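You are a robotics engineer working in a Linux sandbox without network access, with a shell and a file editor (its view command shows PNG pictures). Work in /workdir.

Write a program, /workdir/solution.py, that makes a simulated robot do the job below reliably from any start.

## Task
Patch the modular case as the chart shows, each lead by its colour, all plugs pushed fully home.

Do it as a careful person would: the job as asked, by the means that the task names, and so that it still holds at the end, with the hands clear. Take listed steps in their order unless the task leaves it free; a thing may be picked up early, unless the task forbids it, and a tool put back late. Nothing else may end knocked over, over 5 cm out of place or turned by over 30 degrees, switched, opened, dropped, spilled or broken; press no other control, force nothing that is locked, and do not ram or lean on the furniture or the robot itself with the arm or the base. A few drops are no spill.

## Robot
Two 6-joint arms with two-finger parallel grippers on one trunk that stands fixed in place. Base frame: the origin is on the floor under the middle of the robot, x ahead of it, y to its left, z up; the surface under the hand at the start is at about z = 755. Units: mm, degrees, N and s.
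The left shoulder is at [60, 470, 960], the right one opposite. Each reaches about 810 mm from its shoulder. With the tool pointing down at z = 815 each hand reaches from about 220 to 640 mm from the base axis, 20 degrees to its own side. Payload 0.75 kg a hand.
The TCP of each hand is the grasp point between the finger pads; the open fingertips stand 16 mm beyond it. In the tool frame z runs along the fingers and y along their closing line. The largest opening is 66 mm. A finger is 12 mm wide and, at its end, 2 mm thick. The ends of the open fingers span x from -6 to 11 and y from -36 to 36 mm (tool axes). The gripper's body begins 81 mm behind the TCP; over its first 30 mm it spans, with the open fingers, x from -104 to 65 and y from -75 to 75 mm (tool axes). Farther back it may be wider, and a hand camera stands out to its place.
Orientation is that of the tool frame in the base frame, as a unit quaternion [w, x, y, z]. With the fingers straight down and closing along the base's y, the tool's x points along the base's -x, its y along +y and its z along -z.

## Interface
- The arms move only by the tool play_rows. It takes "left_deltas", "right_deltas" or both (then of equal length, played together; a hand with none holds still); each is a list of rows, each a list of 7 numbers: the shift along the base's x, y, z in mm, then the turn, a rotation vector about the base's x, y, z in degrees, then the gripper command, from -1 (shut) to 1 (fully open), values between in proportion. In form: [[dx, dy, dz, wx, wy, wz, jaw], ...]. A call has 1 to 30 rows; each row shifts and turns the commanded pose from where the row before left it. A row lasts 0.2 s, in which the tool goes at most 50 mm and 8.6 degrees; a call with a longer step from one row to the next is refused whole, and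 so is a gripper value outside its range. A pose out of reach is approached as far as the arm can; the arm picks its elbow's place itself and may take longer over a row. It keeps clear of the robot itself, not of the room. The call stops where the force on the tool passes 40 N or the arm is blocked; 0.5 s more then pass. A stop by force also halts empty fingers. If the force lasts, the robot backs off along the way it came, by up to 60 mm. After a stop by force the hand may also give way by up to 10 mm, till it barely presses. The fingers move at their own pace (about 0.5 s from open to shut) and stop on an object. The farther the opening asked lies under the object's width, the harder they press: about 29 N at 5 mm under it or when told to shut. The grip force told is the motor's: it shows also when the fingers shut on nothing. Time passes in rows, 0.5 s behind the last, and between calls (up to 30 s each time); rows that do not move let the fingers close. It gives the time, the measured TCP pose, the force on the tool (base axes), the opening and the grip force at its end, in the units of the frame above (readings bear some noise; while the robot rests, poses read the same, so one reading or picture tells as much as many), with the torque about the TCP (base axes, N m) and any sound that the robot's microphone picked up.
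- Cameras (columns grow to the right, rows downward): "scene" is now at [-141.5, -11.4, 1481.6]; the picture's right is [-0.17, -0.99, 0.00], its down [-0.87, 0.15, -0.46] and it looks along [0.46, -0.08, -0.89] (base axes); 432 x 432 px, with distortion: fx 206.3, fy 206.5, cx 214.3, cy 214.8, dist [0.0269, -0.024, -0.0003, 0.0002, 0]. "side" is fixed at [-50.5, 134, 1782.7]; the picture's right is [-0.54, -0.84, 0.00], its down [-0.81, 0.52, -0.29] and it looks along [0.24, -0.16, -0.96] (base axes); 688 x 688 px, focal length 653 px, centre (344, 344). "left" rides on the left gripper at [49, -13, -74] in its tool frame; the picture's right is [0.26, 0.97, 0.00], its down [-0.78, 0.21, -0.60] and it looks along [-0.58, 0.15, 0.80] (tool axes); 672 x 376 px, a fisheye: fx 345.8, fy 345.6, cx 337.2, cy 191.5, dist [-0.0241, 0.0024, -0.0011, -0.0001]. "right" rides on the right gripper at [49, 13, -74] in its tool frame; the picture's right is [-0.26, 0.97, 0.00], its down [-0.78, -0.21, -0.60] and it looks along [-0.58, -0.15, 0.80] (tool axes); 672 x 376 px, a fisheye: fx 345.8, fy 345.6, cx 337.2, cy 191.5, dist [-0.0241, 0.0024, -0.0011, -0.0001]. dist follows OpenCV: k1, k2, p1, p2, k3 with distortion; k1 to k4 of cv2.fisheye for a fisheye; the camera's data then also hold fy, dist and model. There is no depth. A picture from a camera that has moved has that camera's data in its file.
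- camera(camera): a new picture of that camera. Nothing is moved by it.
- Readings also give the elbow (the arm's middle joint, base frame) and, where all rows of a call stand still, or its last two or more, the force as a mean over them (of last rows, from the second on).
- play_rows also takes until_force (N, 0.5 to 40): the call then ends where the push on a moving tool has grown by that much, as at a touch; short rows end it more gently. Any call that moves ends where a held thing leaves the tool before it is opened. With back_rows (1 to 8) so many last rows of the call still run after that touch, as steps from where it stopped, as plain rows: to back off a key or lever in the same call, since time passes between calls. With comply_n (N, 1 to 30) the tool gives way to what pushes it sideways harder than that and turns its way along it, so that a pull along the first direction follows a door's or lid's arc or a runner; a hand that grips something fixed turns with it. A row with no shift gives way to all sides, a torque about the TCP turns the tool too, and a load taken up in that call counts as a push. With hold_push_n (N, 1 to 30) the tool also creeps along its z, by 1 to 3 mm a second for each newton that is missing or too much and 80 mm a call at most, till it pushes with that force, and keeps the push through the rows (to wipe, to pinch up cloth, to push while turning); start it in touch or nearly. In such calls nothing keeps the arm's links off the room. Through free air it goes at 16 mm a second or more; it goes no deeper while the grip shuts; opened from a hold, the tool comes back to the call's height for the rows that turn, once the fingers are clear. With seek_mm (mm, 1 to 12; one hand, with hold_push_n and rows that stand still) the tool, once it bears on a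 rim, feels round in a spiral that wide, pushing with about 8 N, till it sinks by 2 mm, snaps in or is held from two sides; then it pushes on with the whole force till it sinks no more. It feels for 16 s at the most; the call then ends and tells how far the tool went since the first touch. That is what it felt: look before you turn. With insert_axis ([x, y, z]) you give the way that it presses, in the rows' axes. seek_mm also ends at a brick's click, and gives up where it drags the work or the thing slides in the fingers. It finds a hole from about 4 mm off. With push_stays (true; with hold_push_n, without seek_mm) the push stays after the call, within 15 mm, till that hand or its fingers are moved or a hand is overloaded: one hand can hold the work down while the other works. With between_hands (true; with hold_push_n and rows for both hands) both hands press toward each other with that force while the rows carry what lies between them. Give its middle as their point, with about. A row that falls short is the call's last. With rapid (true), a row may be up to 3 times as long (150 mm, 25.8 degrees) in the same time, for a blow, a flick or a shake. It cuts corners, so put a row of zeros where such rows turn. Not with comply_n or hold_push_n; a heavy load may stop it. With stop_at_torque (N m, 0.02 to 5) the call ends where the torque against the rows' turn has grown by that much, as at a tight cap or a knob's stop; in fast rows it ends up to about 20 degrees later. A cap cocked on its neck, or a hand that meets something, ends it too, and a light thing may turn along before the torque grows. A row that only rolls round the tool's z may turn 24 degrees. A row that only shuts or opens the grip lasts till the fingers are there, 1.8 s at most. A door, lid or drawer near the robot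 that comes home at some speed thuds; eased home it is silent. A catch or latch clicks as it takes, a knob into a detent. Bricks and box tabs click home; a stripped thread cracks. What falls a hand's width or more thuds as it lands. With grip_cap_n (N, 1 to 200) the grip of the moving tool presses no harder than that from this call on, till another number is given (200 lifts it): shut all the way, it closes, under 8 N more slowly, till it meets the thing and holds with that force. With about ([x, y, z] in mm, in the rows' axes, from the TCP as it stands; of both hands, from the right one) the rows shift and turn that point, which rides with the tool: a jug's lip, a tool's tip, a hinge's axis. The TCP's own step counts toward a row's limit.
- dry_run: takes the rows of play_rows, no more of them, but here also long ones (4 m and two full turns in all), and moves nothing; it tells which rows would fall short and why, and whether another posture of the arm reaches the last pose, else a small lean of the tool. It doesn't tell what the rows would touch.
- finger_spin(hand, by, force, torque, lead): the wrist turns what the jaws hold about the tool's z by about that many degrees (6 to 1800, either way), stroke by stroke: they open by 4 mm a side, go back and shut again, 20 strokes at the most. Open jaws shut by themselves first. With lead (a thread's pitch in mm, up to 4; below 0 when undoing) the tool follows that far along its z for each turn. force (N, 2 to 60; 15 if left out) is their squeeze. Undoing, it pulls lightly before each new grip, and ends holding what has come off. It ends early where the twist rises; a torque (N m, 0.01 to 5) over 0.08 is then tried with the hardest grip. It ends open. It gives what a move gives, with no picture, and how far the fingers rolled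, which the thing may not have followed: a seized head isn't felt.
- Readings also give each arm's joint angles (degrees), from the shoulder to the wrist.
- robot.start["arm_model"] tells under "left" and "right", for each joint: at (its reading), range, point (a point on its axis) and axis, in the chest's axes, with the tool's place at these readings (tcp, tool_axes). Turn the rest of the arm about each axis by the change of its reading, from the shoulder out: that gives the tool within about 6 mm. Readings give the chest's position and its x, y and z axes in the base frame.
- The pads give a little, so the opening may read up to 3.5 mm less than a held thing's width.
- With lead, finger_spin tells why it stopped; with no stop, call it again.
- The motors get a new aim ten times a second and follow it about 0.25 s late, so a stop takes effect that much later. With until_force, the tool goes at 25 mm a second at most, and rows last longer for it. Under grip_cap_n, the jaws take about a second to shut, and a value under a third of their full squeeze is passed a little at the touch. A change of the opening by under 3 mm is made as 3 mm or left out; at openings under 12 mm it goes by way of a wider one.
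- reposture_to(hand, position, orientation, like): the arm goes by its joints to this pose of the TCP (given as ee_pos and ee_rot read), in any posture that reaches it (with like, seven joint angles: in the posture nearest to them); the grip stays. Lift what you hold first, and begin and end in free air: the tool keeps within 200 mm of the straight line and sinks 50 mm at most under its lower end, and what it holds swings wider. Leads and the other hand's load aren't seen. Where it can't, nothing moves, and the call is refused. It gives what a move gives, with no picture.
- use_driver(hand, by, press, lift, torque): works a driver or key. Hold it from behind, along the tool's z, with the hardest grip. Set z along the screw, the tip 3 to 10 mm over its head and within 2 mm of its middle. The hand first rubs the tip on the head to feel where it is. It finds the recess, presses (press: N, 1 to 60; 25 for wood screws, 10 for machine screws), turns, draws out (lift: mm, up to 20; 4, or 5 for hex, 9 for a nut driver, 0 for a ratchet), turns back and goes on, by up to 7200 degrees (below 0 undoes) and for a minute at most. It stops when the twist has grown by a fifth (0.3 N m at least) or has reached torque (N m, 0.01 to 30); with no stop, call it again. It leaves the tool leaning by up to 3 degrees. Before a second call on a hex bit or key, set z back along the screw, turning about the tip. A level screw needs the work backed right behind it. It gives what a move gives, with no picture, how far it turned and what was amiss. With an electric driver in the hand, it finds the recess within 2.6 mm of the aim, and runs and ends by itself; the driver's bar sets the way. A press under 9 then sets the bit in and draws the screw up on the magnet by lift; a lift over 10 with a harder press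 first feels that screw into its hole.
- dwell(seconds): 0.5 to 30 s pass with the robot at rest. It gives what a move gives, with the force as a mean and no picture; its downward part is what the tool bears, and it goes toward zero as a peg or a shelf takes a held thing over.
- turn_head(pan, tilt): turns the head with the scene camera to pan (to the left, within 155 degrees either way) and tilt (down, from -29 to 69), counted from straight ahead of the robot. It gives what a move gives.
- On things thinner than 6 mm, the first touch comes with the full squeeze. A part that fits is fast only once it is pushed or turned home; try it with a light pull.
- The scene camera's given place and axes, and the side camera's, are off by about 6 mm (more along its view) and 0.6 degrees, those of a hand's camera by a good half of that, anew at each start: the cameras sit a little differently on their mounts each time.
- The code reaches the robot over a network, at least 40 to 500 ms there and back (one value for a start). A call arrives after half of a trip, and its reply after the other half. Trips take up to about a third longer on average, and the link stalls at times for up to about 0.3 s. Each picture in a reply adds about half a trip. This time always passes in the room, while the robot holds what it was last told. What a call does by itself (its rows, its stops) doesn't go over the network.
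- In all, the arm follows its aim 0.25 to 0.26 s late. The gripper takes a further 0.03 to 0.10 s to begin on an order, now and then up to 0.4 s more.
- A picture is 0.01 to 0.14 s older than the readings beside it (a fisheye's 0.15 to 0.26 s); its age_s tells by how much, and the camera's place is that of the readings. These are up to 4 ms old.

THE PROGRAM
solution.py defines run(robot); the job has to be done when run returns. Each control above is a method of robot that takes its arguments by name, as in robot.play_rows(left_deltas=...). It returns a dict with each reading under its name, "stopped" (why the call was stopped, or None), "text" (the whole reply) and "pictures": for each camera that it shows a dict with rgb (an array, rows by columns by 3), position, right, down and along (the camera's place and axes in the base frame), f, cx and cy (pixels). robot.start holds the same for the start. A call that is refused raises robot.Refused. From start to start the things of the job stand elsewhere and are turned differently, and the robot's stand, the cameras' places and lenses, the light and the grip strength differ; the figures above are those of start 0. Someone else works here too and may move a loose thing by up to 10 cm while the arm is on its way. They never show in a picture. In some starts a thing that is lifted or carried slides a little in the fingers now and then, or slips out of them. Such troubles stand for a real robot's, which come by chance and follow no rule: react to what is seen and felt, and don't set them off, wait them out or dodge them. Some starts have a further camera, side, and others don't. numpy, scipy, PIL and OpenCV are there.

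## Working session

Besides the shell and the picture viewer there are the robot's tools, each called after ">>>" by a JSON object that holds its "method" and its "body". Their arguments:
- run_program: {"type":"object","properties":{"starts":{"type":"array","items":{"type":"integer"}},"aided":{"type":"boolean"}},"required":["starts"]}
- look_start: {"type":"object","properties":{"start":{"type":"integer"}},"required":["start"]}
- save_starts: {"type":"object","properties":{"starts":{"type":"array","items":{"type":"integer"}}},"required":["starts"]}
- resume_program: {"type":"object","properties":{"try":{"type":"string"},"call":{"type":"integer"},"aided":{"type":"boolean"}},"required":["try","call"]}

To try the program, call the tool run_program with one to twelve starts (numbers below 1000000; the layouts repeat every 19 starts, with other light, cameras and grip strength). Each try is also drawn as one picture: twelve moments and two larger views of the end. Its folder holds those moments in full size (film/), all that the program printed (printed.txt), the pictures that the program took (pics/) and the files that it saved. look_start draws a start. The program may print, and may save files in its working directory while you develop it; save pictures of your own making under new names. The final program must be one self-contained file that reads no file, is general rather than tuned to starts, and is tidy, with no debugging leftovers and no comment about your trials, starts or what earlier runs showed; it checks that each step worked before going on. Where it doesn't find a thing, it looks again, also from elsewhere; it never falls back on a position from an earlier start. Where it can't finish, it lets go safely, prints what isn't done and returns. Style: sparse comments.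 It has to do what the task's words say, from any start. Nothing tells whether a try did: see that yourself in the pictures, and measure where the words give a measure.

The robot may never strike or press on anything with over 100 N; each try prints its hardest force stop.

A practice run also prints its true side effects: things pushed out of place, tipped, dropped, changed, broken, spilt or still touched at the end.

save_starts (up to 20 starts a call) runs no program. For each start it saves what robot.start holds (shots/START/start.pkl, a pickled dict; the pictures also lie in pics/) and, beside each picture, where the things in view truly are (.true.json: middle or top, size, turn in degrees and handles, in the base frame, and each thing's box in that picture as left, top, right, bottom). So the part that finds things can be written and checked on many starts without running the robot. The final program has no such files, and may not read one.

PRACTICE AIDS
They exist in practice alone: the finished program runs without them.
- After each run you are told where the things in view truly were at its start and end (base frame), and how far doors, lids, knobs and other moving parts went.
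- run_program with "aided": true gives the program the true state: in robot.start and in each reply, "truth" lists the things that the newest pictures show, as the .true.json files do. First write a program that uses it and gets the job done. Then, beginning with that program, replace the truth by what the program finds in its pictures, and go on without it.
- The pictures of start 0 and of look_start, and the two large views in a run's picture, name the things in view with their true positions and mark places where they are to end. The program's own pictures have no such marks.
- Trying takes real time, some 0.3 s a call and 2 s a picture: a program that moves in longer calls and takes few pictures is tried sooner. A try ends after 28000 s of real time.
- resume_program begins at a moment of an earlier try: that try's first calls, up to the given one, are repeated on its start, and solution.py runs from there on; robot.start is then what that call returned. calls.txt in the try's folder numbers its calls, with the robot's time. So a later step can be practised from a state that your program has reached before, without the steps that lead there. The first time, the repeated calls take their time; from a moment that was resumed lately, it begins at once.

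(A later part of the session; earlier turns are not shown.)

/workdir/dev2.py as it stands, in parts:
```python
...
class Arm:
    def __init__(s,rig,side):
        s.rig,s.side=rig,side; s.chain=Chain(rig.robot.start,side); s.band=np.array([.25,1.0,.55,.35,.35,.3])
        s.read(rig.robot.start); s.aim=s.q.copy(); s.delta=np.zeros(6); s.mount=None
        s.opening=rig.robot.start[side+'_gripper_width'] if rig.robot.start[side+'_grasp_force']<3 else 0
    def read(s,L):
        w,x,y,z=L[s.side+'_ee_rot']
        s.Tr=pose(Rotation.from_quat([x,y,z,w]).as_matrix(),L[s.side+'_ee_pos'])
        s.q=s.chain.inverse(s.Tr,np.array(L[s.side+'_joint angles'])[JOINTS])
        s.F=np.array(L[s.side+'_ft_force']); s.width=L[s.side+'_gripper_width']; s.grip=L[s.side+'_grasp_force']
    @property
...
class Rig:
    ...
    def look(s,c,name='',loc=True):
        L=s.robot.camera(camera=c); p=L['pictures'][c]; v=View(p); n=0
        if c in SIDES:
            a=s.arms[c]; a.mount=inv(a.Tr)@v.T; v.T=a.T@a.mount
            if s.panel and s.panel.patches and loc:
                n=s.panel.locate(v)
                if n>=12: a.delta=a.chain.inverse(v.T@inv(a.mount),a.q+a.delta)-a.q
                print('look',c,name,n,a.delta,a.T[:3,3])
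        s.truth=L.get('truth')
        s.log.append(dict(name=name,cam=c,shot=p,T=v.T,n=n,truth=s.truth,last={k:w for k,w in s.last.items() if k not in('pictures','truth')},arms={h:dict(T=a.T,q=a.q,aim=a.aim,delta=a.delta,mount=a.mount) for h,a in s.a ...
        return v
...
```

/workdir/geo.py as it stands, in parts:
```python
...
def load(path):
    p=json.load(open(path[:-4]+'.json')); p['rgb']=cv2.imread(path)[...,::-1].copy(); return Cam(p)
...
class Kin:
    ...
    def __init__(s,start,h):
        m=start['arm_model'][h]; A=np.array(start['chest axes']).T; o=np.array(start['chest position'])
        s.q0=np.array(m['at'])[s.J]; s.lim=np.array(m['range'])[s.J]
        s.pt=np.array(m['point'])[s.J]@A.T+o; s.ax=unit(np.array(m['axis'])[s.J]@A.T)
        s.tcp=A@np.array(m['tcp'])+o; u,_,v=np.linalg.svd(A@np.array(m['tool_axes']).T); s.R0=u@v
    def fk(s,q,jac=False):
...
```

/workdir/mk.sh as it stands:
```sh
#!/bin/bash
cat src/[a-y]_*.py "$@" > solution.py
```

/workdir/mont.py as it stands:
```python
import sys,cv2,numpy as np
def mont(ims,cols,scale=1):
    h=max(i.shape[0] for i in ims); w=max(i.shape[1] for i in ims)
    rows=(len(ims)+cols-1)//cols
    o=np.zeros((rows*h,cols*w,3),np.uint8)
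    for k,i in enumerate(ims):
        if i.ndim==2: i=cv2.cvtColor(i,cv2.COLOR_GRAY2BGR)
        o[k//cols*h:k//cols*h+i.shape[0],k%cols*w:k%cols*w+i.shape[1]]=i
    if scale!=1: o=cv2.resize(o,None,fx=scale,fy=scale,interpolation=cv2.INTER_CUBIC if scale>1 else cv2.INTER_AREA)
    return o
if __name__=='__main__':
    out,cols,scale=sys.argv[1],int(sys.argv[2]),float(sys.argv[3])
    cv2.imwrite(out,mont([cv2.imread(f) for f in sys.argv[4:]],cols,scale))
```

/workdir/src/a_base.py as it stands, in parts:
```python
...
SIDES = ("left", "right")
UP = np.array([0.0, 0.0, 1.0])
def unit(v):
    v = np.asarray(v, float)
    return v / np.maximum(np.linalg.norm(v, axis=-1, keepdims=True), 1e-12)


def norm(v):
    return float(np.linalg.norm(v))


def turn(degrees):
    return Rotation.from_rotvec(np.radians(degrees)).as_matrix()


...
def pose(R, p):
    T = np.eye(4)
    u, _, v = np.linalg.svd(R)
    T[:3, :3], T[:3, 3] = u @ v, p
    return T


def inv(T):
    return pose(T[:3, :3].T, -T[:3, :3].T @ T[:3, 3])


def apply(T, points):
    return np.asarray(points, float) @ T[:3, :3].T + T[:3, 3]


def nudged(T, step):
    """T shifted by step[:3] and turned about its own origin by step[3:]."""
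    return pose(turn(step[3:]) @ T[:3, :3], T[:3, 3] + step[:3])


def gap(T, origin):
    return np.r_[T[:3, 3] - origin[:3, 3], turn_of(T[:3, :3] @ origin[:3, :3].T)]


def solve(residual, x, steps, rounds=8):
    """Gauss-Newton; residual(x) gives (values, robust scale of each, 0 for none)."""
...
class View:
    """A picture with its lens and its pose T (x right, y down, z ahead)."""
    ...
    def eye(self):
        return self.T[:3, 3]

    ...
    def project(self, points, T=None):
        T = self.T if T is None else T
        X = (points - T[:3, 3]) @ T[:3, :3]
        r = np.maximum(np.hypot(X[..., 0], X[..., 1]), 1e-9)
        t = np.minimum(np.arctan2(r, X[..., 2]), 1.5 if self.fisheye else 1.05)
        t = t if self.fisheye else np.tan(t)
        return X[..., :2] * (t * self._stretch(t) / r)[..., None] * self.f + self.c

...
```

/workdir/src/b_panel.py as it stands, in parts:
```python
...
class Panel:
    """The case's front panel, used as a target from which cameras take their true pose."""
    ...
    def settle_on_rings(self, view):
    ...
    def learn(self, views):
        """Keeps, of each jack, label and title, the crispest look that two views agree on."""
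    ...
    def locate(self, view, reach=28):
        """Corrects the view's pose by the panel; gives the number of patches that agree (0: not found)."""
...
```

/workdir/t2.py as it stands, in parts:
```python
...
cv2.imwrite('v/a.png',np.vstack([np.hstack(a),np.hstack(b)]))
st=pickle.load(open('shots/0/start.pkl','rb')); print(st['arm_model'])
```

View /workdir/v/a.png

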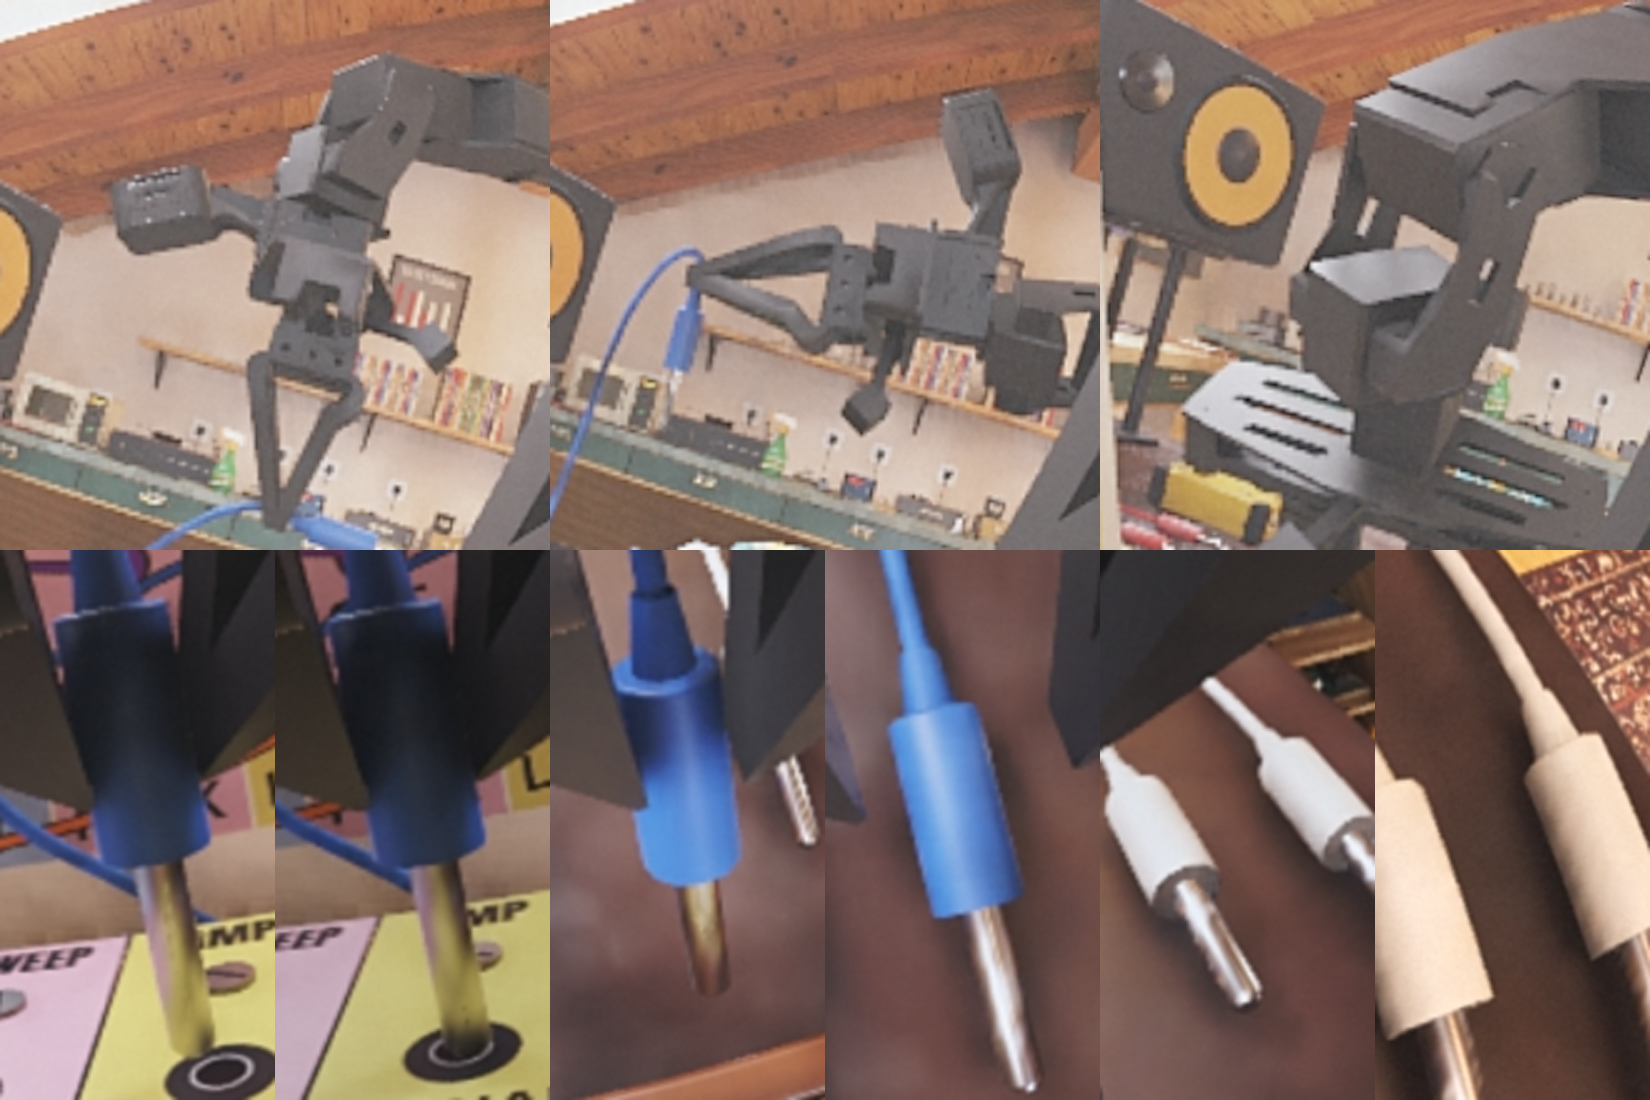

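```bash
cd /workdir && df -h /workdir | tail -1 && cat > src/c_arm.py <<'E'


JOINTS = [0, 1, 3, 4, 5, 6]
DOWN = np.diag([-1.0, 1.0, -1.0])
FULL_OPENING = 66.0
STICTION = np.array([0.25, 1.0, 0.55, 0.35, 0.35, 0.3])


def facing(azimuth, tilt=0.0, lean=0.0):
    """Tool axes with the fingers tilted toward an azimuth and the camera trailing."""
    return turn([0, 0, azimuth]) @ turn([lean, 0, 0]) @ turn([0, -tilt, 0]) @ DOWN


def bearing(v):
    return float(np.degrees(np.arctan2(v[1], v[0])))


def wrapped(degrees):
    return (degrees + 180) % 360 - 180


class Chain:
    def __init__(self, start, side):
        model = start["arm_model"][side]
        chest = pose(np.array(start["chest axes"]).T, start["chest position"])
        self.rest = np.array(model["at"])[JOINTS]
        self.limits = np.array(model["range"])[JOINTS]
        self.points = apply(chest, np.array(model["point"])[JOINTS])
        self.axes = unit(np.array(model["axis"])[JOINTS] @ chest[:3, :3].T)
        self.tool = chest @ pose(np.array(model["tool_axes"]).T, model["tcp"])
        self.shoulder = self.points[1]

    def forward(self, q, jacobian=False):
        R, t, points, axes = np.eye(3), np.zeros(3), [], []
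        for r, point, axis in zip(turn(self.axes * (q - self.rest)[:, None]), self.points, self.axes):
            points.append(R @ point + t)
            axes.append(R @ axis)
            t = t + R @ (point - r @ point)
            R = R @ r
        T = np.eye(4)
        T[:3, :3], T[:3, 3] = R @ self.tool[:3, :3], R @ self.tool[:3, 3] + t
        if not jacobian:
            return T
        axes = np.array(axes)
        return T, np.vstack([np.radians(np.cross(axes, T[:3, 3] - points).T), axes.T])

    def inverse(self, T, q):
        q, weight = np.array(q, float), np.repeat([1.0, 3.0], 3)
        for _ in range(30):
            now, J = self.forward(q, True)
            error, J = gap(T, now) * weight, J * weight[:, None]
            if np.abs(error).max() < 0.02:
                break
            step = np.linalg.solve(J.T @ J + 0.02 * np.eye(6), J.T @ error)
            q += step * min(1, 25 / np.abs(step).max())
        return q

    def stretch(self, T):
        """Distance from the shoulder to the wrist when the tool is at T."""
        return norm(apply(T, [0, 0, -200]) - self.shoulder)

    def posture(self, T):
        """Joint angles for T with the elbow up and the wrist bent down; None if there are none."""
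        if self.stretch(T) > 594:
            return None
        spin = self.axes[0, 2]
        out = bearing(apply(T, [0, 0, -200]) - self.shoulder)
        roll = wrapped(out - bearing(T[:3, 1]) + 90)
        q = np.array([spin * out, 5, 110, 0, 70, spin * roll])
        q = wrapped(self.inverse(T, q))
        if q[4] < 0:
            q = wrapped(self.inverse(T, q * [1, 1, 1, 1, -1, 1] + [0, 0, 0, 180, 0, 180]))
        within = np.all(q > self.limits[:, 0] + 4) and np.all(q < self.limits[:, 1] - 4)
        return q if within and np.abs(gap(T, self.forward(q))).max() < 0.5 else None


class Arm:
    """q: joint readings; bias: what the cameras showed them to be off by; aim: the commanded angles."""

    def __init__(self, start, side):
        self.side, self.sign = side, 1 if side == "left" else -1
        self.chain = Chain(start, side)
        self.bias = np.zeros(6)
        self.opening = FULL_OPENING
        self.read(start)
        self.aim = self.q.copy()
        self.heading = np.zeros(6)
        self.mount = inv(self.reading) @ View(start["pictures"][side]).T

    def read(self, reply):
        w, x, y, z = reply[self.side + "_ee_rot"]
        self.reading = pose(Rotation.from_quat([x, y, z, w]).as_matrix(), reply[self.side + "_ee_pos"])
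        self.q = self.chain.inverse(self.reading, np.array(reply[self.side + "_joint angles"])[JOINTS])
        self.force = np.array(reply[self.side + "_ft_force"])
        self.width = reply[self.side + "_gripper_width"]

    @property
    def T(self):
        return self.chain.forward(self.q + self.bias)

    def sighted(self, camera_pose):
        self.bias = self.chain.inverse(camera_pose @ inv(self.mount), self.q + self.bias) - self.q

    def route(self, goal):
        """The poses on the way to the goal, by fraction: a straight line, turning the way the joints allow."""
        start, q = self.T, self.q + self.bias
        whole = gap(goal, start)
        end = self.chain.posture(goal) if norm(whole[3:]) > 60 else None
        if end is None:
            return lambda s: nudged(start, whole * s)
        return lambda s: pose(self.chain.forward(q + (end - q) * s)[:3, :3], start[:3, 3] + whole[:3] * s)

    def aims(self, poses):
        """Commands that lead through the poses, each joint led ahead by its stiction."""
        at, aim, aims = self.q, self.aim, []
        q = self.q + self.bias
        for T in poses:
            q = self.chain.inverse(T, q)
            step = q - self.bias - at
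            moves = np.abs(step) > 0.04
            self.heading = np.where(moves, np.sign(step), self.heading)
            at = at + step * moves
            aim = np.where(moves, at + STICTION * self.heading, aim)
            aims.append(aim)
        return aims

    def rows(self, aims):
        """Rows for play_rows, with any that would be too long split."""
        poses = [self.chain.forward(q) for q in [self.aim] + aims]
        return [np.r_[gap(b, a), self.opening / 33 - 1] for a, b in zip(poses, poses[1:])]


class Rig:
    def __init__(self, robot):
        self.robot = robot
        self.left, self.right = (Arm(robot.start, side) for side in SIDES)
        self.arms = (self.left, self.right)
        self.reply = robot.start

    def other(self, arm):
        return self.right if arm is self.left else self.left

    def _take(self, reply):
        self.reply = reply
        for arm in self.arms:
            arm.read(reply)

    def play(self, aims, **options):
        """Plays joint commands; False if the robot stopped or fell short."""
        rows = {arm: np.array(arm.rows(aims[arm])) for arm in aims}
        size = np.max([np.maximum(np.linalg.norm(r[:, :3], axis=1) / 49, np.linalg.norm(r[:, 3:6], axis=1) / 8.5)
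                       for r in rows.values()], 0)
        parts = np.maximum(np.ceil(size), 1).astype(int)
        for arm, r in rows.items():
            r[:, :6] /= parts[:, None]
            rows[arm] = np.repeat(r, parts, 0).tolist()
        for first in range(0, parts.sum(), 30):
            self._take(self.robot.play_rows(**{arm.side + "_deltas": r[first:first + 30] for arm, r in rows.items()},
                                            **options))
            if self.reply["stopped"] or "out of reach" in self.reply["text"]:
                for arm in aims:
                    arm.aim = arm.q.copy()
                return False
        for arm in aims:
            arm.aim = aims[arm][-1]
        return True

    def follow(self, paths, free=True, **options):
        before = {arm: arm.q for arm in paths}
        done = self.play({arm: arm.aims(poses) for arm, poses in paths.items()}, **options)
        for arm in paths if done and free else ():
            arm.aim = np.where(np.abs(arm.q - before[arm]) > 0.4, arm.q + STICTION * arm.heading,
                               np.clip(arm.aim, arm.q - STICTION, arm.q + STICTION))
        return done

    def move(self, goals, speed=30.0, spin=7.0, eased=False, **options):
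        """Moves hands to poses at so many mm and degrees a row."""
        routes = {arm: arm.route(goal) for arm, goal in goals.items()}
        rows = 1.0
        for route in routes.values():
            steps = np.array([gap(route(s + 0.125), route(s)) for s in np.arange(0, 1, 0.125)])
            rows = max(rows, 8 * np.linalg.norm(steps[:, :3], axis=1).max() / speed,
                       8 * np.linalg.norm(steps[:, 3:], axis=1).max() / spin)
        share = np.linspace(0, 1, int(np.ceil(rows * (1.5 if eased else 1))) + 1)[1:]
        if eased:
            share = (1 - np.cos(np.pi * share)) / 2
        return self.follow({arm: [route(s) for s in share] for arm, route in routes.items()}, **options)

    def shift(self, arm, by, **options):
        return self.move({arm: nudged(arm.T, np.r_[by, 0, 0, 0])}, **options)

    def settle(self, arm, goal, within=1.0, tries=3, **options):
        """Moves, and corrects until the readings are at the goal."""
        for _ in range(tries):
            if not self.move({arm: goal}, **options):
                return False
            if norm(gap(goal, arm.T)[:3]) < within:
                break
        return True

    def jaws(self, arm, opening):
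        arm.opening = opening
        self.play({arm: [arm.aim] * 3})

    def wait(self, seconds):
        self._take(self.robot.dwell(seconds=seconds))

    def look(self, arm):
        view = View(self.robot.camera(camera=arm.side)["pictures"][arm.side])
        view.T = arm.T @ arm.mount
        return view
E
cat > dev.py <<'E'


import pickle,time
np.set_printoptions(precision=1,suppress=True,linewidth=200)
LOG=[]; DEV=dict(truth=None,verbose=True)
class Spy:
    def __init__(s,robot): s._r=robot; s.start=robot.start; s.Refused=robot.Refused; s.n=0; s.t=0; DEV['truth']=robot.start.get('truth'); DEV['spy']=s
    def __getattr__(s,name):
        def call(**kw):
            L=getattr(s._r,name)(**kw); s.n+=1; s.t=L.get('time',s.t)
            if name=='camera':
                DEV['truth']=L.get('truth'); DEV['shot']=L['pictures'][kw['camera']]
            else:
                extra=[l[:230] for l in L['text'].split('\n') if not l.startswith(('time','left_','right_','chest','head','left joints','right joints','stops so far'))]
                if extra: print(f'   >>#{s.n}',extra)
            return L
        return call
_move,_look,_jaws=Rig.move,Rig.look,Rig.jaws
def move(s,goals,*a,**k):
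    r=_move(s,goals,*a,**k)
    if DEV['verbose']:
        for arm,T in goals.items(): print(f"#{s.robot.n} t={s.robot.t} {arm.side[0]} {arm.T[:3,3]} miss={gap(arm.T,T)} F={arm.force} w={arm.width} q={arm.q.round().astype(int)}")
    return r
def note(cam,v,rig,**kw):
    sh=dict(DEV['shot']); sh['jpg']=cv2.imencode('.png',sh.pop('rgb')[...,::-1])[1]
    import traceback; who=[f.name for f in traceback.extract_stack()[:-2]][-3:]
    LOG.append(dict(cam=cam,name='/'.join(who),shot=sh,view=v,T0=v.T.copy(),call=rig.robot.n,time=rig.robot.t,truth=DEV['truth'],arms={a.side:dict(T=a.T,q=a.q,bias=a.bias,mount=a.mount,width=a.width,opening=a.opening) for a in rig.arms},**kw))
    if DEV['verbose']: print(f'   pic {len(LOG)-1} {cam} {who[-1]}')
def look(s,arm):
    v=_look(s,arm); note(arm.side,v,s); return v
def jaws(s,arm,o):
    _jaws(s,arm,o)
    if DEV['verbose']: print(f'#{s.robot.n} jaws {arm.side[0]} {o} -> {arm.width}')
Rig.move,Rig.look,Rig.jaws=move,look,jaws
def snap(rig,cam):
    v=View(rig.robot.camera(camera=cam)['pictures'][cam]); note(cam,v,rig); return v
def dump():
    for e in LOG: e['T']=e.pop('view').T
    pickle.dump(LOG,open('log.pkl','wb'))
def true_plugs(name):
    P=[t for t in DEV['truth'] or [] if t['name']==name+' modular plug']; L=[t for t in DEV['truth'] or [] if t['name']==name+' modular lead']
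    out=[]
    for t in P:
        c=np.array(t['centre']); d=None
        if L:
            rear=min(np.array(L[0]['corners']),key=lambda k:abs(norm(k-c)-33))
            if abs(norm(rear-c)-33)<3: d=unit(c-rear)
        out.append((c,d,t['tilt']))
    return out
def tr(name): print('   T',name,[(c,None if d is None else d.round(2).tolist(),t) for c,d,t in true_plugs(name)])
E
cat > e8.py <<'E'
def run(robot):
    r=Rig(Spy(robot)); t0=time.time()
    try: main(r)
    finally: dump(); print('wall',time.time()-t0)
def loc(r,a,panel):
    v=r.look(a); n=panel.locate(v)
    if n>=12: a.sighted(v.T)
    print('   loc',n,a.bias); return v
def main(r):
    z=int(r.robot.start['left_ee_pos'][2]+.5)
    name,lean,off,which={1092:('blue',8,12,0),1037:('green',8,12,0),1034:('white',0,0,1)}.get(z,('red',14,0,1))
    off0=(0,0) if z in(1092,1037,1034) else (50,0)
    C=np.array([307+off0[0],-50+off0[1],805.]); panel=Panel(pose(np.eye(3),C))
    P=sorted(true_plugs(name),key=lambda p:p[0][0]); c,d,_=P[which]
    N=r.left if c[1]>0 else r.right; F=r.other(N); s=N.sign
    park=lambda a: pose(facing(-a.sign*60,15),[200,a.sign*250,1050])
    vs=[]
    for a in (F,N):
        r.move({r.other(a):park(r.other(a))})
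        for y in (0,50):
            r.move({a:pose(facing(-a.sign*20,-5),C+[-17,y*a.sign,145])}); v=r.look(a)
            if panel.settle_on_rings(v): vs.append(v); a.sighted(v.T); print(a.bias)
    print('learn',len(vs),panel.learn(vs))
    N.opening=26
    O=facing(bearing(d)+180,-25); body=c-10*d; 
    T=pose(O,body-O@[0,0,9])
    r.move({N:nudged(T,np.r_[0,0,90,0,0,0])}); r.look(N)
    r.settle(N,nudged(T,np.r_[0,0,25,0,0,0])); r.look(N)
    r.settle(N,nudged(T,np.r_[0,0,10,0,0,0]),within=2)
    r.play({N:[N.aim]*10},hold_push_n=3); print('touch',N.T[:3,3],N.force); r.look(N)
    r.shift(N,[0,0,1.5]); r.jaws(N,0); r.look(N); tr(name)
    r.shift(N,[0,0,50],speed=15)
    wall=C[1]+s*175; x=np.clip(body[0],C[0]-20,C[0]+55)
    def at(phi,tilt,back=0):
        O=facing(s*90,tilt); p=np.array([x,wall+s*(3+back+42*np.sin(np.radians(phi))),788+42*np.cos(np.radians(phi))])
        return pose(O,p-O@[0,0,10])
    r.settle(N,at(55,10,8),within=2,speed=15); r.look(N); tr(name)
    r.follow({N:[at(55-25*k,10-12*k,0) for k in np.linspace(0,1,10)]},free=False); r.look(N); tr(name)
    r.shift(N,[0,s*40,10],speed=12); r.look(N)
    O=N.T[:3,:3]
    r.move({N:pose(O,[body[0],N.T[1,3],1140])},speed=25,eased=True); r.look(N); tr(name)
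    xs=min(150,C[0]-170); F.opening=66
    r.move({N:pose(facing(-s*20,15),[xs,s*230,1145]),F:pose(facing(s*80,28),[xs-15,-s*130,950])},eased=True)
    r.move({N:pose(facing(-s*80,25),[xs-9,s*50,1145])},eased=True)
    hist=[]
    for k in range(5):
        r.look(F); tr(name); hist.append(min(true_plugs(name),key=lambda p:p[0][2])[0]); r.wait(.5)
    snap(r,'scene'); r.look(N); r.wait(8); r.look(F); tr(name)
    c=min(true_plugs(name),key=lambda p:p[0][2])[0]; body=c+[0,0,10]
    O=facing(s*80,28,lean); side=np.cross(UP,O[:,2]); side=unit(side)*-np.sign(O[:,2]@np.cross(UP,facing(s*80,28)[:,2])+1e-6)
    T=pose(O,body-O@[0,0,8]+side*off)
    r.move({F:nudged(T,np.r_[-O[:,2]*40+O[:,0]*20,0,0,0])},speed=15); r.look(F); tr(name)
    r.settle(F,T,speed=8); r.look(F); tr(name); r.look(N)
    r.jaws(F,0); r.look(F); tr(name); r.look(N)
    r.move({N:pose(facing(-s*70,28),[xs+30,s*90,1000]),F:pose(facing(s*70,28),[xs+30,-s*90,1000])},speed=15)
    r.look(F); r.look(N); tr(name); snap(r,'scene')
E
cat > tl.py <<'E'
import glob,pickle,json,time,sys,os
for f in sorted(glob.glob('/workdir/src/[a-y]_*.py')): exec(compile(open(f).read(),f,'exec'))
from mont import mont
np.set_printoptions(precision=2,suppress=True,linewidth=200)
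def loadv(path):
    p=json.load(open(path[:-4]+'.json')); p['rgb']=cv2.imread(path)[...,::-1].copy(); return View(p)
def save(path,rgb): cv2.imwrite(path,np.ascontiguousarray(rgb[...,::-1]) if rgb.ndim==3 else rgb)
def quatR(q): return Rotation.from_quat([q[1],q[2],q[3],q[0]]).as_matrix()
OFF={0:(0,0),1:(50,-50),2:(50,50),3:(50,0),4:(50,-100),5:(100,50),6:(100,50),7:(0,-150),8:(-50,-100),9:(0,0),10:(150,0),11:(150,0),12:(100,50),13:(50,-50),14:(-50,-50),15:(50,50),16:(0,-50),17:(50,-100),18:(0,0)}
def loadlog(run): return pickle.load(open(f'/workdir/runs/{run}/log.pkl','rb'))
def viewof(e,key='T'):
    sh=dict(e['shot'])
    if 'rgb' not in sh: sh['rgb']=cv2.imdecode(sh['jpg'],1)[...,::-1].copy()
    v=View(sh); v.T=e[key]; return v
E
cat > sh.py <<'E'
from tl import *
L=loadlog(sys.argv[1])
idx=eval(sys.argv[2]); cols=int(sys.argv[3]) if len(sys.argv)>3 else 3; sc=float(sys.argv[4]) if len(sys.argv)>4 else 1
ims=[]
for i in idx:
    if i>=len(L): continue
    e=L[i]; v=viewof(e); im=v.rgb[...,::-1].copy()
    for pts in e.get('draw',[]):
        for p in v.project(pts,e['T0'] if e.get('raw') else None): cv2.circle(im,tuple(int(round(x*16)) for x in p),12,(0,255,0),-1,cv2.LINE_AA,4)
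    if e['cam'] in('left','right'): im=cv2.rotate(im,cv2.ROTATE_180)
    else: im=cv2.resize(im,(376,376),interpolation=cv2.INTER_AREA) if len(sys.argv)<=5 else im
    cv2.putText(im,f"{i} {e['cam']} {e['name'].split('/')[-1]}",(5,18),0,.6,(0,255,255),2); ims.append(im)
cv2.imwrite('v/a.png',mont(ims,cols,sc)); print(len(L))
E
./mk.sh dev.py e8.py; python3 - <<'E'
from tl import *
st=pickle.load(open('shots/0/start.pkl','rb'))
for side in SIDES:
    a=Arm(st,side); s=a.sign
    for O,p in [(facing(s*90,-25),[330,s*260-50,775]),(facing(s*90,10),[330,s*220-50,830]),(facing(-s*80,25),[130,s*50,1145]),(facing(-s*80,28,8),[130,0,920]),(facing(-s*60,30),[330,s*140-50,840])]:
        t=time.time(); print(side,a.chain.posture(pose(O,p)),round(time.time()-t,3))
E
```

```text
/dev/vda        252G  1.7G   80G   3% /
left [ 33.02  22.47 127.04  53.67  26.14  74.94] 0.001
left [ 51.1   26.37  99.46  -7.05  62.14 144.8 ] 0.001
left [80.69 -2.13 79.79 -0.3  77.39  0.65] 0.001
left [ 85.6   12.1  107.06 -17.21  34.61  15.5 ] 0.001
left [ 53.15  18.98 115.8   12.61  15.82 -18.12] 0.001
right [ 15.64  18.2  136.11  54.59  30.02  56.52] 0.001
right [ 40.99  15.85 117.4   -9.32  53.69 136.93] 0.001
right [80.69 -2.11 79.76 -0.29 77.4   0.65] 0.001
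right [ 78.23  11.84 107.42  14.38  33.59  -9.9 ] 0.001
right [ 41.36   8.93 132.35  42.72  13.61 -58.24] 0.001
```

>>> {"method": "run_program", "body": {"starts": [0,9,18,3], "aided": true}}

```text
start 0: the program ran to its end; ended at 70 s after 59 calls; force stops 0; side effects: mod blue a is still touched; mod blue b is still touched; picture: runs/009_start0/film.png
truly, at the start (base frame, mm): red modular lead middle [273.0, 301.0, 758.0]; red modular plug middle [271.0, 194.0, 762.0], turned 57.0 degrees; red modular plug middle [307.0, 199.0, 762.0], turned -180.0 degrees; white modular lead middle [267.0, -413.0, 758.0]; white modular plug middle [254.0, -306.0, 762.0], turned 143.0 degrees; white modular plug middle [290.0, -308.0, 762.0], turned 36.0 degrees; green modular lead middle [360.0, 297.0, 758.0]; green modular plug middle [342.0, 190.0, 762.0], turned 11.0 degrees; green modular plug middle [378.0, 190.0, 762.0], turned 167.0 degrees; blue modular lead middle [336.0, -408.0, 758.0]; blue modular plug middle [328.0, -301.0, 762.0], turned 159.0 degrees; blue modular plug middle [364.0, -304.0, 762.0], turned 50.0 degrees; orange modular lead middle [434.0, 315.0, 758.0]; orange modular plug middle [416.0, 209.0, 762.0], turned 12.0 degrees; orange modular plug middle [452.0, 208.0, 762.0], turned 173.0 degrees; purple modular lead middle [434.0, -417.0, 758.0]
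truly, at the end (base frame, mm): red modular lead middle [273.0, 301.0, 758.0]; red modular plug middle [271.0, 194.0, 762.0], turned 57.0 degrees; red modular plug middle [307.0, 199.0, 762.0], turned -180.0 degrees; white modular lead middle [267.0, -413.0, 758.0]; white modular plug middle [254.0, -306.0, 762.0], turned 143.0 degrees; white modular plug middle [290.0, -308.0, 762.0], turned 36.0 degrees; green modular lead middle [360.0, 297.0, 758.0]; green modular plug middle [342.0, 190.0, 762.0], turned 11.0 degrees; green modular plug middle [378.0, 190.0, 762.0], turned 167.0 degrees; blue modular lead middle [198.0, 4.0, 1048.0]; blue modular plug middle [170.0, -104.0, 971.0], turned 72.0 degrees; blue modular plug middle [162.0, 89.0, 990.0], turned -64.0 degrees; orange modular lead middle [434.0, 315.0, 758.0]; orange modular plug middle [416.0, 209.0, 762.0], turned 12.0 degrees; orange modular plug middle [452.0, 208.0, 762.0], turned 173.0 degrees; purple modular lead middle [434.0, -417.0, 758.0]
  859.]), [-0.06, 0.0, -1.0], 3)]
#31 t=42.4 r [ 134.5 -227.5 1149.2] miss=[-2.5  2.5  4.2 -0.3  1.   0.9] F=[1.8 8.3 6.1] w=12.3 q=[ 82 -24  99 -13  98  57]
#31 t=42.4 l [119.3 132.  943.4] miss=[-2.7  2.  -6.6  0.8  0.5 -0.4] F=[-0.8 -2.7  7. ] w=66.0 q=[ 80 -11 129   0  37  -7]
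#32 t=45.5 r [ 129.7  -47.4 1138.9] miss=[ 1.7  2.6 -6.1 -0.9  0.7 -0.2] F=[ -3.3 -10.7  -9.3] w=12.3 q=[80 -2 82 -1 77 -1]
   pic 12 left main
   T blue [(array([ 134.,  -55., 1109.]), [-0.03, -0.28, -0.96], 16), (array([139., -12., 868.]), None, 7)]
   pic 13 left main
   T blue [(array([ 134.,  -54., 1108.]), [-0.03, -0.27, -0.96], 16), (array([139., -12., 868.]), None, 7)]
   pic 14 left main
   T blue [(array([ 134.,  -54., 1108.]), [-0.03, -0.27, -0.96], 16), (array([139., -12., 868.]), None, 7)]
   pic 15 left main
   T blue [(array([ 134.,  -54., 1108.]), [-0.03, -0.27, -0.96], 16), (array([139., -12., 868.]), None, 7)]
   pic 16 left main
   T blue [(array([ 134.,  -54., 1108.]), [-0.03, -0.27, -0.96], 16), (array([139., -12., 868.]), None, 7)]
   pic 17 scene main
   pic 18 right main
   pic 19 left main
   T blue [(array([ 134.,  -54., 1108.]), [-0.03, -0.27, -0.96], 16), (array([139., -12., 868.]), None, 7)]
#47 t=62.5 l [118.4  23.4 908.2] miss=[ 1.8  1.6 -2.4  0.2 -0.  -0.1] F=[ 1.  12.1 -1.1] w=66.0 q=[ 88  11 110 -22  34  14]
   pic 20 left main
   T blue [(array([ 134.,  -54., 1108.]), [-0.03, -0.27, -0.96], 16), (array([139., -12., 868.]), None, 7)]
#49 t=64.3 l [127.5 -14.5 884.7] miss=[ 1.  -1.  -0.3 -0.3 -0.4 -0.1] F=[-0.4 12.2  1.4] w=66.0 q=[ 87  20 103 -23  32  15]
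#50 t=65.1 l [126.5 -13.1 884.9] miss=[ 0.   0.4 -0.1  0.4  0.2  0.3] F=[-0.5  2.7 -7.7] w=66.0 q=[ 87  20 103 -21  34  14]
   pic 21 left main
   T blue [(array([ 134.,  -54., 1108.]), [-0.03, -0.27, -0.96], 16), (array([139., -13., 868.]), None, 5)]
   pic 22 right main
#53 jaws l 0 -> 9.2
   pic 23 left main
   T blue [(array([ 134.,  -54., 1108.]), [-0.03, -0.27, -0.96], 16), (array([127., -15., 867.]), None, 12)]
   pic 24 right main
#56 t=69.9 r [ 166.8  -94.5 1001.6] miss=[-0.2 -4.5  1.6 -0.2 -0.2  0.1] F=[ 2.1 12.   1.6] w=12.3 q=[ 75 -10 118  -5  44   5]
#56 t=69.9 l [ 164.6   88.2 1004. ] miss=[-2.4 -1.8  4.  -0.3  0.2 -0. ] F=[  2.1 -12.4   1.2] w=9.2 q=[ 77  -7 112  -5  48   3]
   pic 25 left main
   pic 26 right main
   T blue [(array([ 170., -104.,  971.]), [-0.06, -0.21, -0.98], 13), (array([162.,  89., 990.]), [0.09, -0.06, -0.99], 6)]
   pic 27 scene main
wall 135.4606020450592

start 9: the program ran to its end; ended at 80 s after 63 calls; force stops 0; side effects: mod green a is still touched; mod green b is still touched; mod green lead is still touched; picture: runs/009_start9/film.png
truly, at the start (base frame, mm): red modular lead middle [291.0, 331.0, 758.0]; red modular plug middle [258.0, 229.0, 762.0], turned 45.0 degrees; red modular plug middle [293.0, 223.0, 762.0], turned 163.0 degrees; white modular lead middle [287.0, -377.0, 758.0]; white modular plug middle [258.0, -273.0, 762.0], turned 152.0 degrees; white modular plug middle [294.0, -270.0, 762.0], turned 45.0 degrees; green modular lead middle [363.0, 306.0, 758.0]; green modular plug middle [344.0, 200.0, 762.0], turned 12.0 degrees; green modular plug middle [380.0, 199.0, 762.0], turned 166.0 degrees; blue modular lead middle [353.0, -422.0, 758.0]; blue modular plug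 middle [340.0, -315.0, 762.0], turned 162.0 degrees; blue modular plug middle [376.0, -317.0, 762.0], turned 52.0 degrees; orange modular lead middle [434.0, 315.0, 758.0]; orange modular plug middle [416.0, 209.0, 762.0], turned 12.0 degrees; orange modular plug middle [452.0, 208.0, 762.0], turned 173.0 degrees; purple modular lead middle [434.0, -417.0, 758.0]
truly, at the end (base frame, mm): red modular lead middle [291.0, 331.0, 758.0]; red modular plug middle [258.0, 229.0, 762.0], turned 45.0 degrees; red modular plug middle [293.0, 223.0, 762.0], turned 163.0 degrees; white modular lead middle [287.0, -377.0, 758.0]; white modular plug middle [258.0, -273.0, 762.0], turned 152.0 degrees; white modular plug middle [294.0, -270.0, 762.0], turned 45.0 degrees; green modular lead middle [183.0, 47.0, 976.0]; green modular plug middle [162.0, 74.0, 1008.0], turned -86.0 degrees; green modular plug middle [179.0, 18.0, 838.0], turned -132.0 degrees; blue modular lead middle [353.0, -422.0, 758.0]; blue modular plug middle [340.0, -315.0, 762.0], turned 162.0 degrees; blue modular plug middle [376.0, -317.0, 762.0], turned 52.0 degrees; orange modular lead middle [434.0, 315.0, 758.0]; orange modular plug middle [416.0, 209.0, 762.0], turned 12.0 degrees; orange modular plug middle [452.0, 208.0, 762.0], turned 173.0 degrees; purple modular lead middle [434.0, -417.0, 758.0]
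]), [0.06, -0.18, -0.98], 11)]
#34 t=47.5 l [ 135.1  231.5 1152.3] miss=[-1.9  1.5  7.3  0.5  1.5 -0.9] F=[ 3.1 -8.7  5.5] w=12.6 q=[ 82 -23  96 -12 100  58]
#34 t=47.5 r [ 120.4 -130.9  944.2] miss=[-1.6 -0.9 -5.8 -0.4  0.4 -0.1] F=[1.5 0.5 6.7] w=65.9 q=[ 80 -13 132   1  34  -1]
#35 t=51.0 l [ 128.9   46.8 1137.2] miss=[ 0.9 -3.2 -7.8  1.   1.3  0.2] F=[-2.4 10.6 -8.1] w=12.6 q=[80 -1 80  1 78  1]
   pic 12 right main
   T green [(array([ 122.,   30., 1125.]), None, 22), (array([136.,   0., 881.]), None, 2)]
   pic 13 right main
   T green [(array([ 122.,   30., 1125.]), None, 22), (array([116.,  24., 879.]), None, 6)]
   pic 14 right main
   T green [(array([ 122.,   30., 1125.]), None, 22), (array([118.,   6., 879.]), [0.0, 0.0, -1.0], 2)]
   pic 15 right main
   T green [(array([ 122.,   30., 1125.]), None, 22), (array([122.,  12., 879.]), None, 3)]
   pic 16 right main
   T green [(array([ 122.,   30., 1125.]), None, 22), (array([120.,  12., 879.]), None, 3)]
   pic 17 scene main
   pic 18 left main
   pic 19 right main
   T green [(array([ 122.,   30., 1125.]), None, 22), (array([120.,  12., 879.]), None, 3)]
#50 t=69.8 r [129.3 -28.3 920.4] miss=[-0.2 -0.9 -1.3 -0.3 -0.   0.1] F=[ -3.7 -11.3  -0.8] w=65.9 q=[ 77   7 114  15  32 -12]
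   pic 20 right main
   T green [(array([ 122.,   30., 1125.]), [0.06, -0.37, -0.93], 22), (array([131.,  34., 876.]), None, 5)]
#52 t=71.9 r [131.3   8.5 896.3] miss=[-1.  -0.6  0.3  0.2  0.2 -0.4] F=[ -1.7 -10.4   1.2] w=65.9 q=[ 78  15 107  16  30 -11]
#53 t=72.7 r [134.1   8.6 894.7] miss=[ 1.8 -0.5 -1.3 -0.3 -0.5  0.6] F=[ -4.2 -12.8   0.1] w=65.9 q=[ 78  16 107  15  31 -12]
#54 t=73.6 r [132.7   9.8 894.7] miss=[ 0.4  0.7 -1.3  0.   0.5 -0.6] F=[ 3.6 12.6 -1.6] w=65.9 q=[ 78  16 107  16  30 -11]
   pic 21 right main
   T green [(array([ 122.,   30., 1125.]), None, 22), (array([134.,  59., 878.]), None, 3)]
   pic 22 left main
#57 jaws r 0 -> 0.0
   pic 23 right main
   T green [(array([ 122.,   30., 1125.]), None, 22), (array([128.,  56., 878.]), None, 4)]
   pic 24 left main
#60 t=79.2 l [ 165.2   93.4 1005.5] miss=[-1.8  3.4  5.5 -0.3 -0.6 -0.5] F=[ 2.8 -9.9  1.7] w=12.6 q=[ 76 -10 116  -4  45   7]
#60 t=79.2 r [ 168.2  -88.2 1003.6] miss=[ 1.2  1.8  3.6  0.3 -0.5  0.2] F=[ 2.8 10.9  1.2] w=0.0 q=[ 76  -8 115  -4  45   7]
   pic 25 right main
   pic 26 left main
   T green [(array([ 162.,   74., 1008.]), None, 117), (array([178.,  18., 838.]), [-0.06, 0.03, -1.0], 2)]
   pic 27 scene main
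wall 156.1348593235016

start 18: the program ran to its end; ended at 76 s after 63 calls; force stops 0; side effects: mod white b is still touched; mod white a is still touched; picture: runs/009_start18/film.png
truly, at the start (base frame, mm): red modular lead middle [297.0, 302.0, 758.0]; red modular plug middle [257.0, 202.0, 762.0], turned 131.0 degrees; red modular plug middle [292.0, 194.0, 762.0], turned 159.0 degrees; white modular lead middle [250.0, -403.0, 758.0]; white modular plug middle [251.0, -295.0, 762.0], turned 146.0 degrees; white modular plug middle [286.0, -302.0, 762.0], turned 17.0 degrees; green modular lead middle [360.0, 297.0, 758.0]; green modular plug middle [342.0, 190.0, 762.0], turned 11.0 degrees; green modular plug middle [378.0, 190.0, 762.0], turned 167.0 degrees; blue modular lead middle [347.0, -389.0, 758.0]; blue modular plug middle [334.0, -282.0, 762.0], turned 160.0 degrees; blue modular plug middle [370.0, -283.0, 762.0], turned 20.0 degrees; orange modular lead middle [434.0, 315.0, 758.0]; orange modular plug middle [416.0, 209.0, 762.0], turned 12.0 degrees; orange modular plug middle [452.0, 208.0, 762.0], turned 173.0 degrees; purple modular lead middle [434.0, -417.0, 758.0]
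truly, at the end (base frame, mm): red modular lead middle [297.0, 302.0, 758.0]; red modular plug middle [257.0, 202.0, 762.0], turned 131.0 degrees; red modular plug middle [292.0, 194.0, 762.0], turned 159.0 degrees; white modular lead middle [220.0, 5.0, 961.0]; white modular plug middle [165.0, 19.0, 848.0], turned 93.0 degrees; white modular plug middle [165.0, -79.0, 996.0], turned 70.0 degrees; green modular lead middle [360.0, 297.0, 758.0]; green modular plug middle [342.0, 190.0, 762.0], turned 11.0 degrees; green modular plug middle [378.0, 190.0, 762.0], turned 167.0 degrees; blue modular lead middle [347.0, -389.0, 758.0]; blue modular plug middle [334.0, -282.0, 762.0], turned 160.0 degrees; blue modular plug middle [370.0, -283.0, 762.0], turned 20.0 degrees; orange modular lead middle [434.0, 315.0, 758.0]; orange modular plug middle [416.0, 209.0, 762.0], turned 12.0 degrees; orange modular plug middle [452.0, 208.0, 762.0], turned 173.0 degrees; purple modular lead middle [434.0, -417.0, 758.0]
0.7 -0.4 -0.4] F=[-0.2  0.6  6.1] w=66.0 q=[ 80 -16 136  -2  32  -6]
#35 t=49.4 r [ 126.8  -46.8 1138.2] miss=[-1.2  3.2 -6.8 -1.1  1.1  0.2] F=[ -2.4 -12.2  -7.4] w=12.3 q=[82 -1 79  1 78  5]
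   pic 12 left main
   T white [(array([142.,  36., 875.]), [0.03, -0.03, -1.0], 3), (array([ 118.,  -34., 1131.]), [-0.12, -0.64, -0.76], 41)]
   pic 13 left main
   T white [(array([141.,  25., 874.]), None, 4), (array([ 118.,  -34., 1131.]), [-0.12, -0.64, -0.76], 41)]
   pic 14 left main
   T white [(array([137.,  31., 874.]), [0.0, -0.06, -1.0], 3), (array([ 118.,  -34., 1131.]), [-0.12, -0.64, -0.76], 41)]
   pic 15 left main
   T white [(array([136.,  34., 873.]), [0.0, -0.03, -1.0], 2), (array([ 118.,  -34., 1131.]), [-0.12, -0.64, -0.76], 41)]
   pic 16 left main
   T white [(array([137.,  31., 873.]), [0.0, -0.06, -1.0], 3), (array([ 118.,  -34., 1131.]), [-0.12, -0.64, -0.76], 42)]
   pic 17 scene main
   pic 18 right main
   pic 19 left main
   T white [(array([137.,  30., 873.]), [0.0, -0.06, -1.0], 3), (array([ 118.,  -34., 1131.]), [-0.12, -0.66, -0.75], 42)]
#50 t=66.5 l [129.1  69.2 914.7] miss=[-1.  -0.4 -1.3  0.  -0.   0.3] F=[ 0.4 10.5  0.9] w=66.0 q=[ 82  -1 127  -4  26  -3]
   pic 20 left main
   T white [(array([137.,  30., 873.]), [0.0, -0.06, -1.0], 3), (array([ 118.,  -34., 1131.]), [-0.12, -0.66, -0.75], 42)]
#52 t=68.4 l [137.1  34.8 888.4] miss=[ 0.7  1.1 -1.7 -0.1  0.3  0.3] F=[-2.2 11.8  2.4] w=66.0 q=[ 82   8 122  -3  22  -4]
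#53 t=69.2 l [135.4  33.9 888.5] miss=[-0.9  0.2 -1.5  0.2 -0.1 -0.1] F=[ 0.  12.1 -0.2] w=66.0 q=[ 82   8 121  -4  23  -3]
#54 t=70.1 l [135.3  33.1 889.7] miss=[-1.  -0.6 -0.4  0.1  0.5 -0.2] F=[-1.5  0.9 -6.7] w=66.0 q=[ 82   8 121  -2  23  -5]
   pic 21 left main
   T white [(array([129.,  26., 871.]), None, 3), (array([ 118.,  -34., 1131.]), [-0.12, -0.66, -0.75], 42)]
   pic 22 right main
#57 jaws l 0 -> 0.0
   pic 23 left main
   T white [(array([132.,  28., 871.]), [0.03, -0.06, -1.0], 3), (array([ 118.,  -34., 1131.]), [-0.12, -0.66, -0.75], 42)]
   pic 24 right main
#60 t=75.0 r [ 169.8  -94.5 1002.6] miss=[ 2.8 -4.5  2.6 -0.  -0.5 -0.2] F=[ 1.8 11.9  2.6] w=12.3 q=[ 77  -9 115  -4  46  12]
#60 t=75.0 l [ 168.3   88.4 1003.2] miss=[ 1.3 -1.6  3.2 -0.2 -0.8  0.3] F=[ 0.4  0.5 -7.9] w=0.0 q=[ 78 -10 120  -8  43   5]
   pic 25 left main
   pic 26 right main
   T white [(array([164.,  15., 847.]), None, 70), (array([165., -79., 996.]), [-0.24, -0.57, -0.78], 38)]
   pic 27 scene main
wall 142.63012146949768

start 3: the program ran to its end; ended at 79 s after 61 calls; force stops 0; side effects: none; picture: runs/009_start3/film.png
truly, at the start (base frame, mm): red modular lead middle [330.0, 329.0, 758.0]; red modular plug middle [314.0, 222.0, 762.0], turned 54.0 degrees; red modular plug middle [350.0, 223.0, 762.0], turned 173.0 degrees; white modular lead middle [318.0, -441.0, 758.0]; white modular plug middle [317.0, -334.0, 762.0], turned 147.0 degrees; white modular plug middle [352.0, -339.0, 762.0], turned 18.0 degrees; green modular lead middle [422.0, 334.0, 758.0]; green modular plug middle [395.0, 229.0, 762.0], turned 8.0 degrees; green modular plug middle [431.0, 226.0, 762.0], turned 161.0 degrees; blue modular lead middle [401.0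, -437.0, 758.0]; blue modular plug middle [390.0, -330.0, 762.0], turned 159.0 degrees; blue modular plug middle [426.0, -333.0, 762.0], turned 19.0 degrees; orange modular lead middle [484.0, 315.0, 758.0]; orange modular plug middle [466.0, 209.0, 762.0], turned 12.0 degrees; orange modular plug middle [502.0, 208.0, 762.0], turned 173.0 degrees; purple modular lead middle [484.0, -417.0, 758.0]
truly, at the end (base frame, mm): red modular lead middle [330.0, 329.0, 758.0]; red modular plug middle [314.0, 222.0, 762.0], turned 54.0 degrees; red modular plug middle [350.0, 223.0, 762.0], turned 173.0 degrees; white modular lead middle [318.0, -441.0, 758.0]; white modular plug middle [317.0, -334.0, 762.0], turned 147.0 degrees; white modular plug middle [352.0, -339.0, 762.0], turned 18.0 degrees; green modular lead middle [422.0, 334.0, 758.0]; green modular plug middle [395.0, 229.0, 762.0], turned 8.0 degrees; green modular plug middle [431.0, 226.0, 762.0], turned 161.0 degrees; blue modular lead middle [401.0, -437.0, 758.0]; blue modular plug middle [390.0, -330.0, 762.0], turned 159.0 degrees; blue modular plug middle [426.0, -333.0, 762.0], turned 19.0 degrees; orange modular lead middle [484.0, 315.0, 758.0]; orange modular plug middle [466.0, 209.0, 762.0], turned 12.0 degrees; orange modular plug middle [502.0, 208.0, 762.0], turned 173.0 degrees; purple modular lead middle [484.0, -417.0, 758.0]
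.6] F=[ 2.9 -8.2  6.9] w=0.0 q=[ 78 -20  90 -11 102  54]
#34 t=45.1 r [ 132.5 -131.8  946.2] miss=[-2.5 -1.8 -3.8 -1.   0.1  0.3] F=[-0.2 -0.1  5.5] w=66.0 q=[ 76 -14 131   4  37  -6]
#35 t=48.6 l [ 141.    49.1 1137.6] miss=[-0.  -0.9 -7.4  1.4  0.7  0.1] F=[-3.3 11.2 -8.4] w=0.0 q=[78  2 73  2 82 -3]
   pic 12 right main
   T red [(array([314., 222., 762.]), [0.03, -1.0, 0.0], 90), (array([350., 223., 762.]), [0.03, -1.0, 0.0], 90)]
   pic 13 right main
   T red [(array([314., 222., 762.]), [0.03, -1.0, 0.0], 90), (array([350., 223., 762.]), [0.03, -1.0, 0.0], 90)]
   pic 14 right main
   T red [(array([314., 222., 762.]), [0.03, -1.0, 0.0], 90), (array([350., 223., 762.]), [0.03, -1.0, 0.0], 90)]
   pic 15 right main
   T red [(array([314., 222., 762.]), [0.03, -1.0, 0.0], 90), (array([350., 223., 762.]), [0.03, -1.0, 0.0], 90)]
   pic 16 right main
   T red [(array([314., 222., 762.]), [0.03, -1.0, 0.0], 90), (array([350., 223., 762.]), [0.03, -1.0, 0.0], 90)]
   pic 17 scene main
   pic 18 left main
   pic 19 right main
   T red [(array([314., 222., 762.]), [0.03, -1.0, 0.0], 90), (array([350., 223., 762.]), [0.03, -1.0, 0.0], 90)]
#50 t=69.5 r [307.6 167.8 801.4] miss=[ -7.3 -13.2  -2.6   0.6  -0.1  -0.8] F=[ -9.  -13.2   6.9] w=65.8 q=[ 62  70  25  25  62 -21]
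   pic 20 right main
   T red [(array([314., 222., 762.]), [0.03, -1.0, 0.0], 90), (array([350., 223., 762.]), [0.03, -1.0, 0.0], 90)]
   >>#52 ['right hand out of reach, approached as far as the arm can: row 1 (row 1: joint 2 at its end (1 is at the shoulder); short by 10.0 mm and 1.0 degrees)']
#52 t=70.5 r [307.6 167.8 801.4] miss=[ -7.4 -50.2  22.6   0.6  -0.1  -0.8] F=[ -8.2 -12.    6.3] w=65.8 q=[ 62  70  25  25  62 -21]
   pic 21 right main
   T red [(array([314., 222., 762.]), [0.03, -1.0, 0.0], 90), (array([350., 223., 762.]), [0.03, -1.0, 0.0], 90)]
   pic 22 left main
#55 jaws r 0 -> 0.0
   pic 23 right main
   T red [(array([314., 222., 762.]), [0.03, -1.0, 0.0], 90), (array([350., 223., 762.]), [0.03, -1.0, 0.0], 90)]
   pic 24 left main
#58 t=78.1 l [ 180.7   94.7 1003.7] miss=[ 0.7  4.7  3.7 -0.2 -0.8 -0. ] F=[  2.2 -11.2   3.7] w=0.0 q=[ 73  -7 110  -2  49   3]
#58 t=78.1 r [184.5 -91.5 994.7] miss=[ 4.5 -1.5 -5.3 -0.4  0.1 -0.4] F=[ 4.9 10.6  1.4] w=0.0 q=[ 72  -8 115   0  46   3]
   pic 25 right main
   pic 26 left main
   T red [(array([314., 222., 762.]), [0.03, -1.0, 0.0], 90), (array([350., 223., 762.]), [0.03, -1.0, 0.0], 90)]
   pic 27 scene main
wall 84.83175563812256
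```

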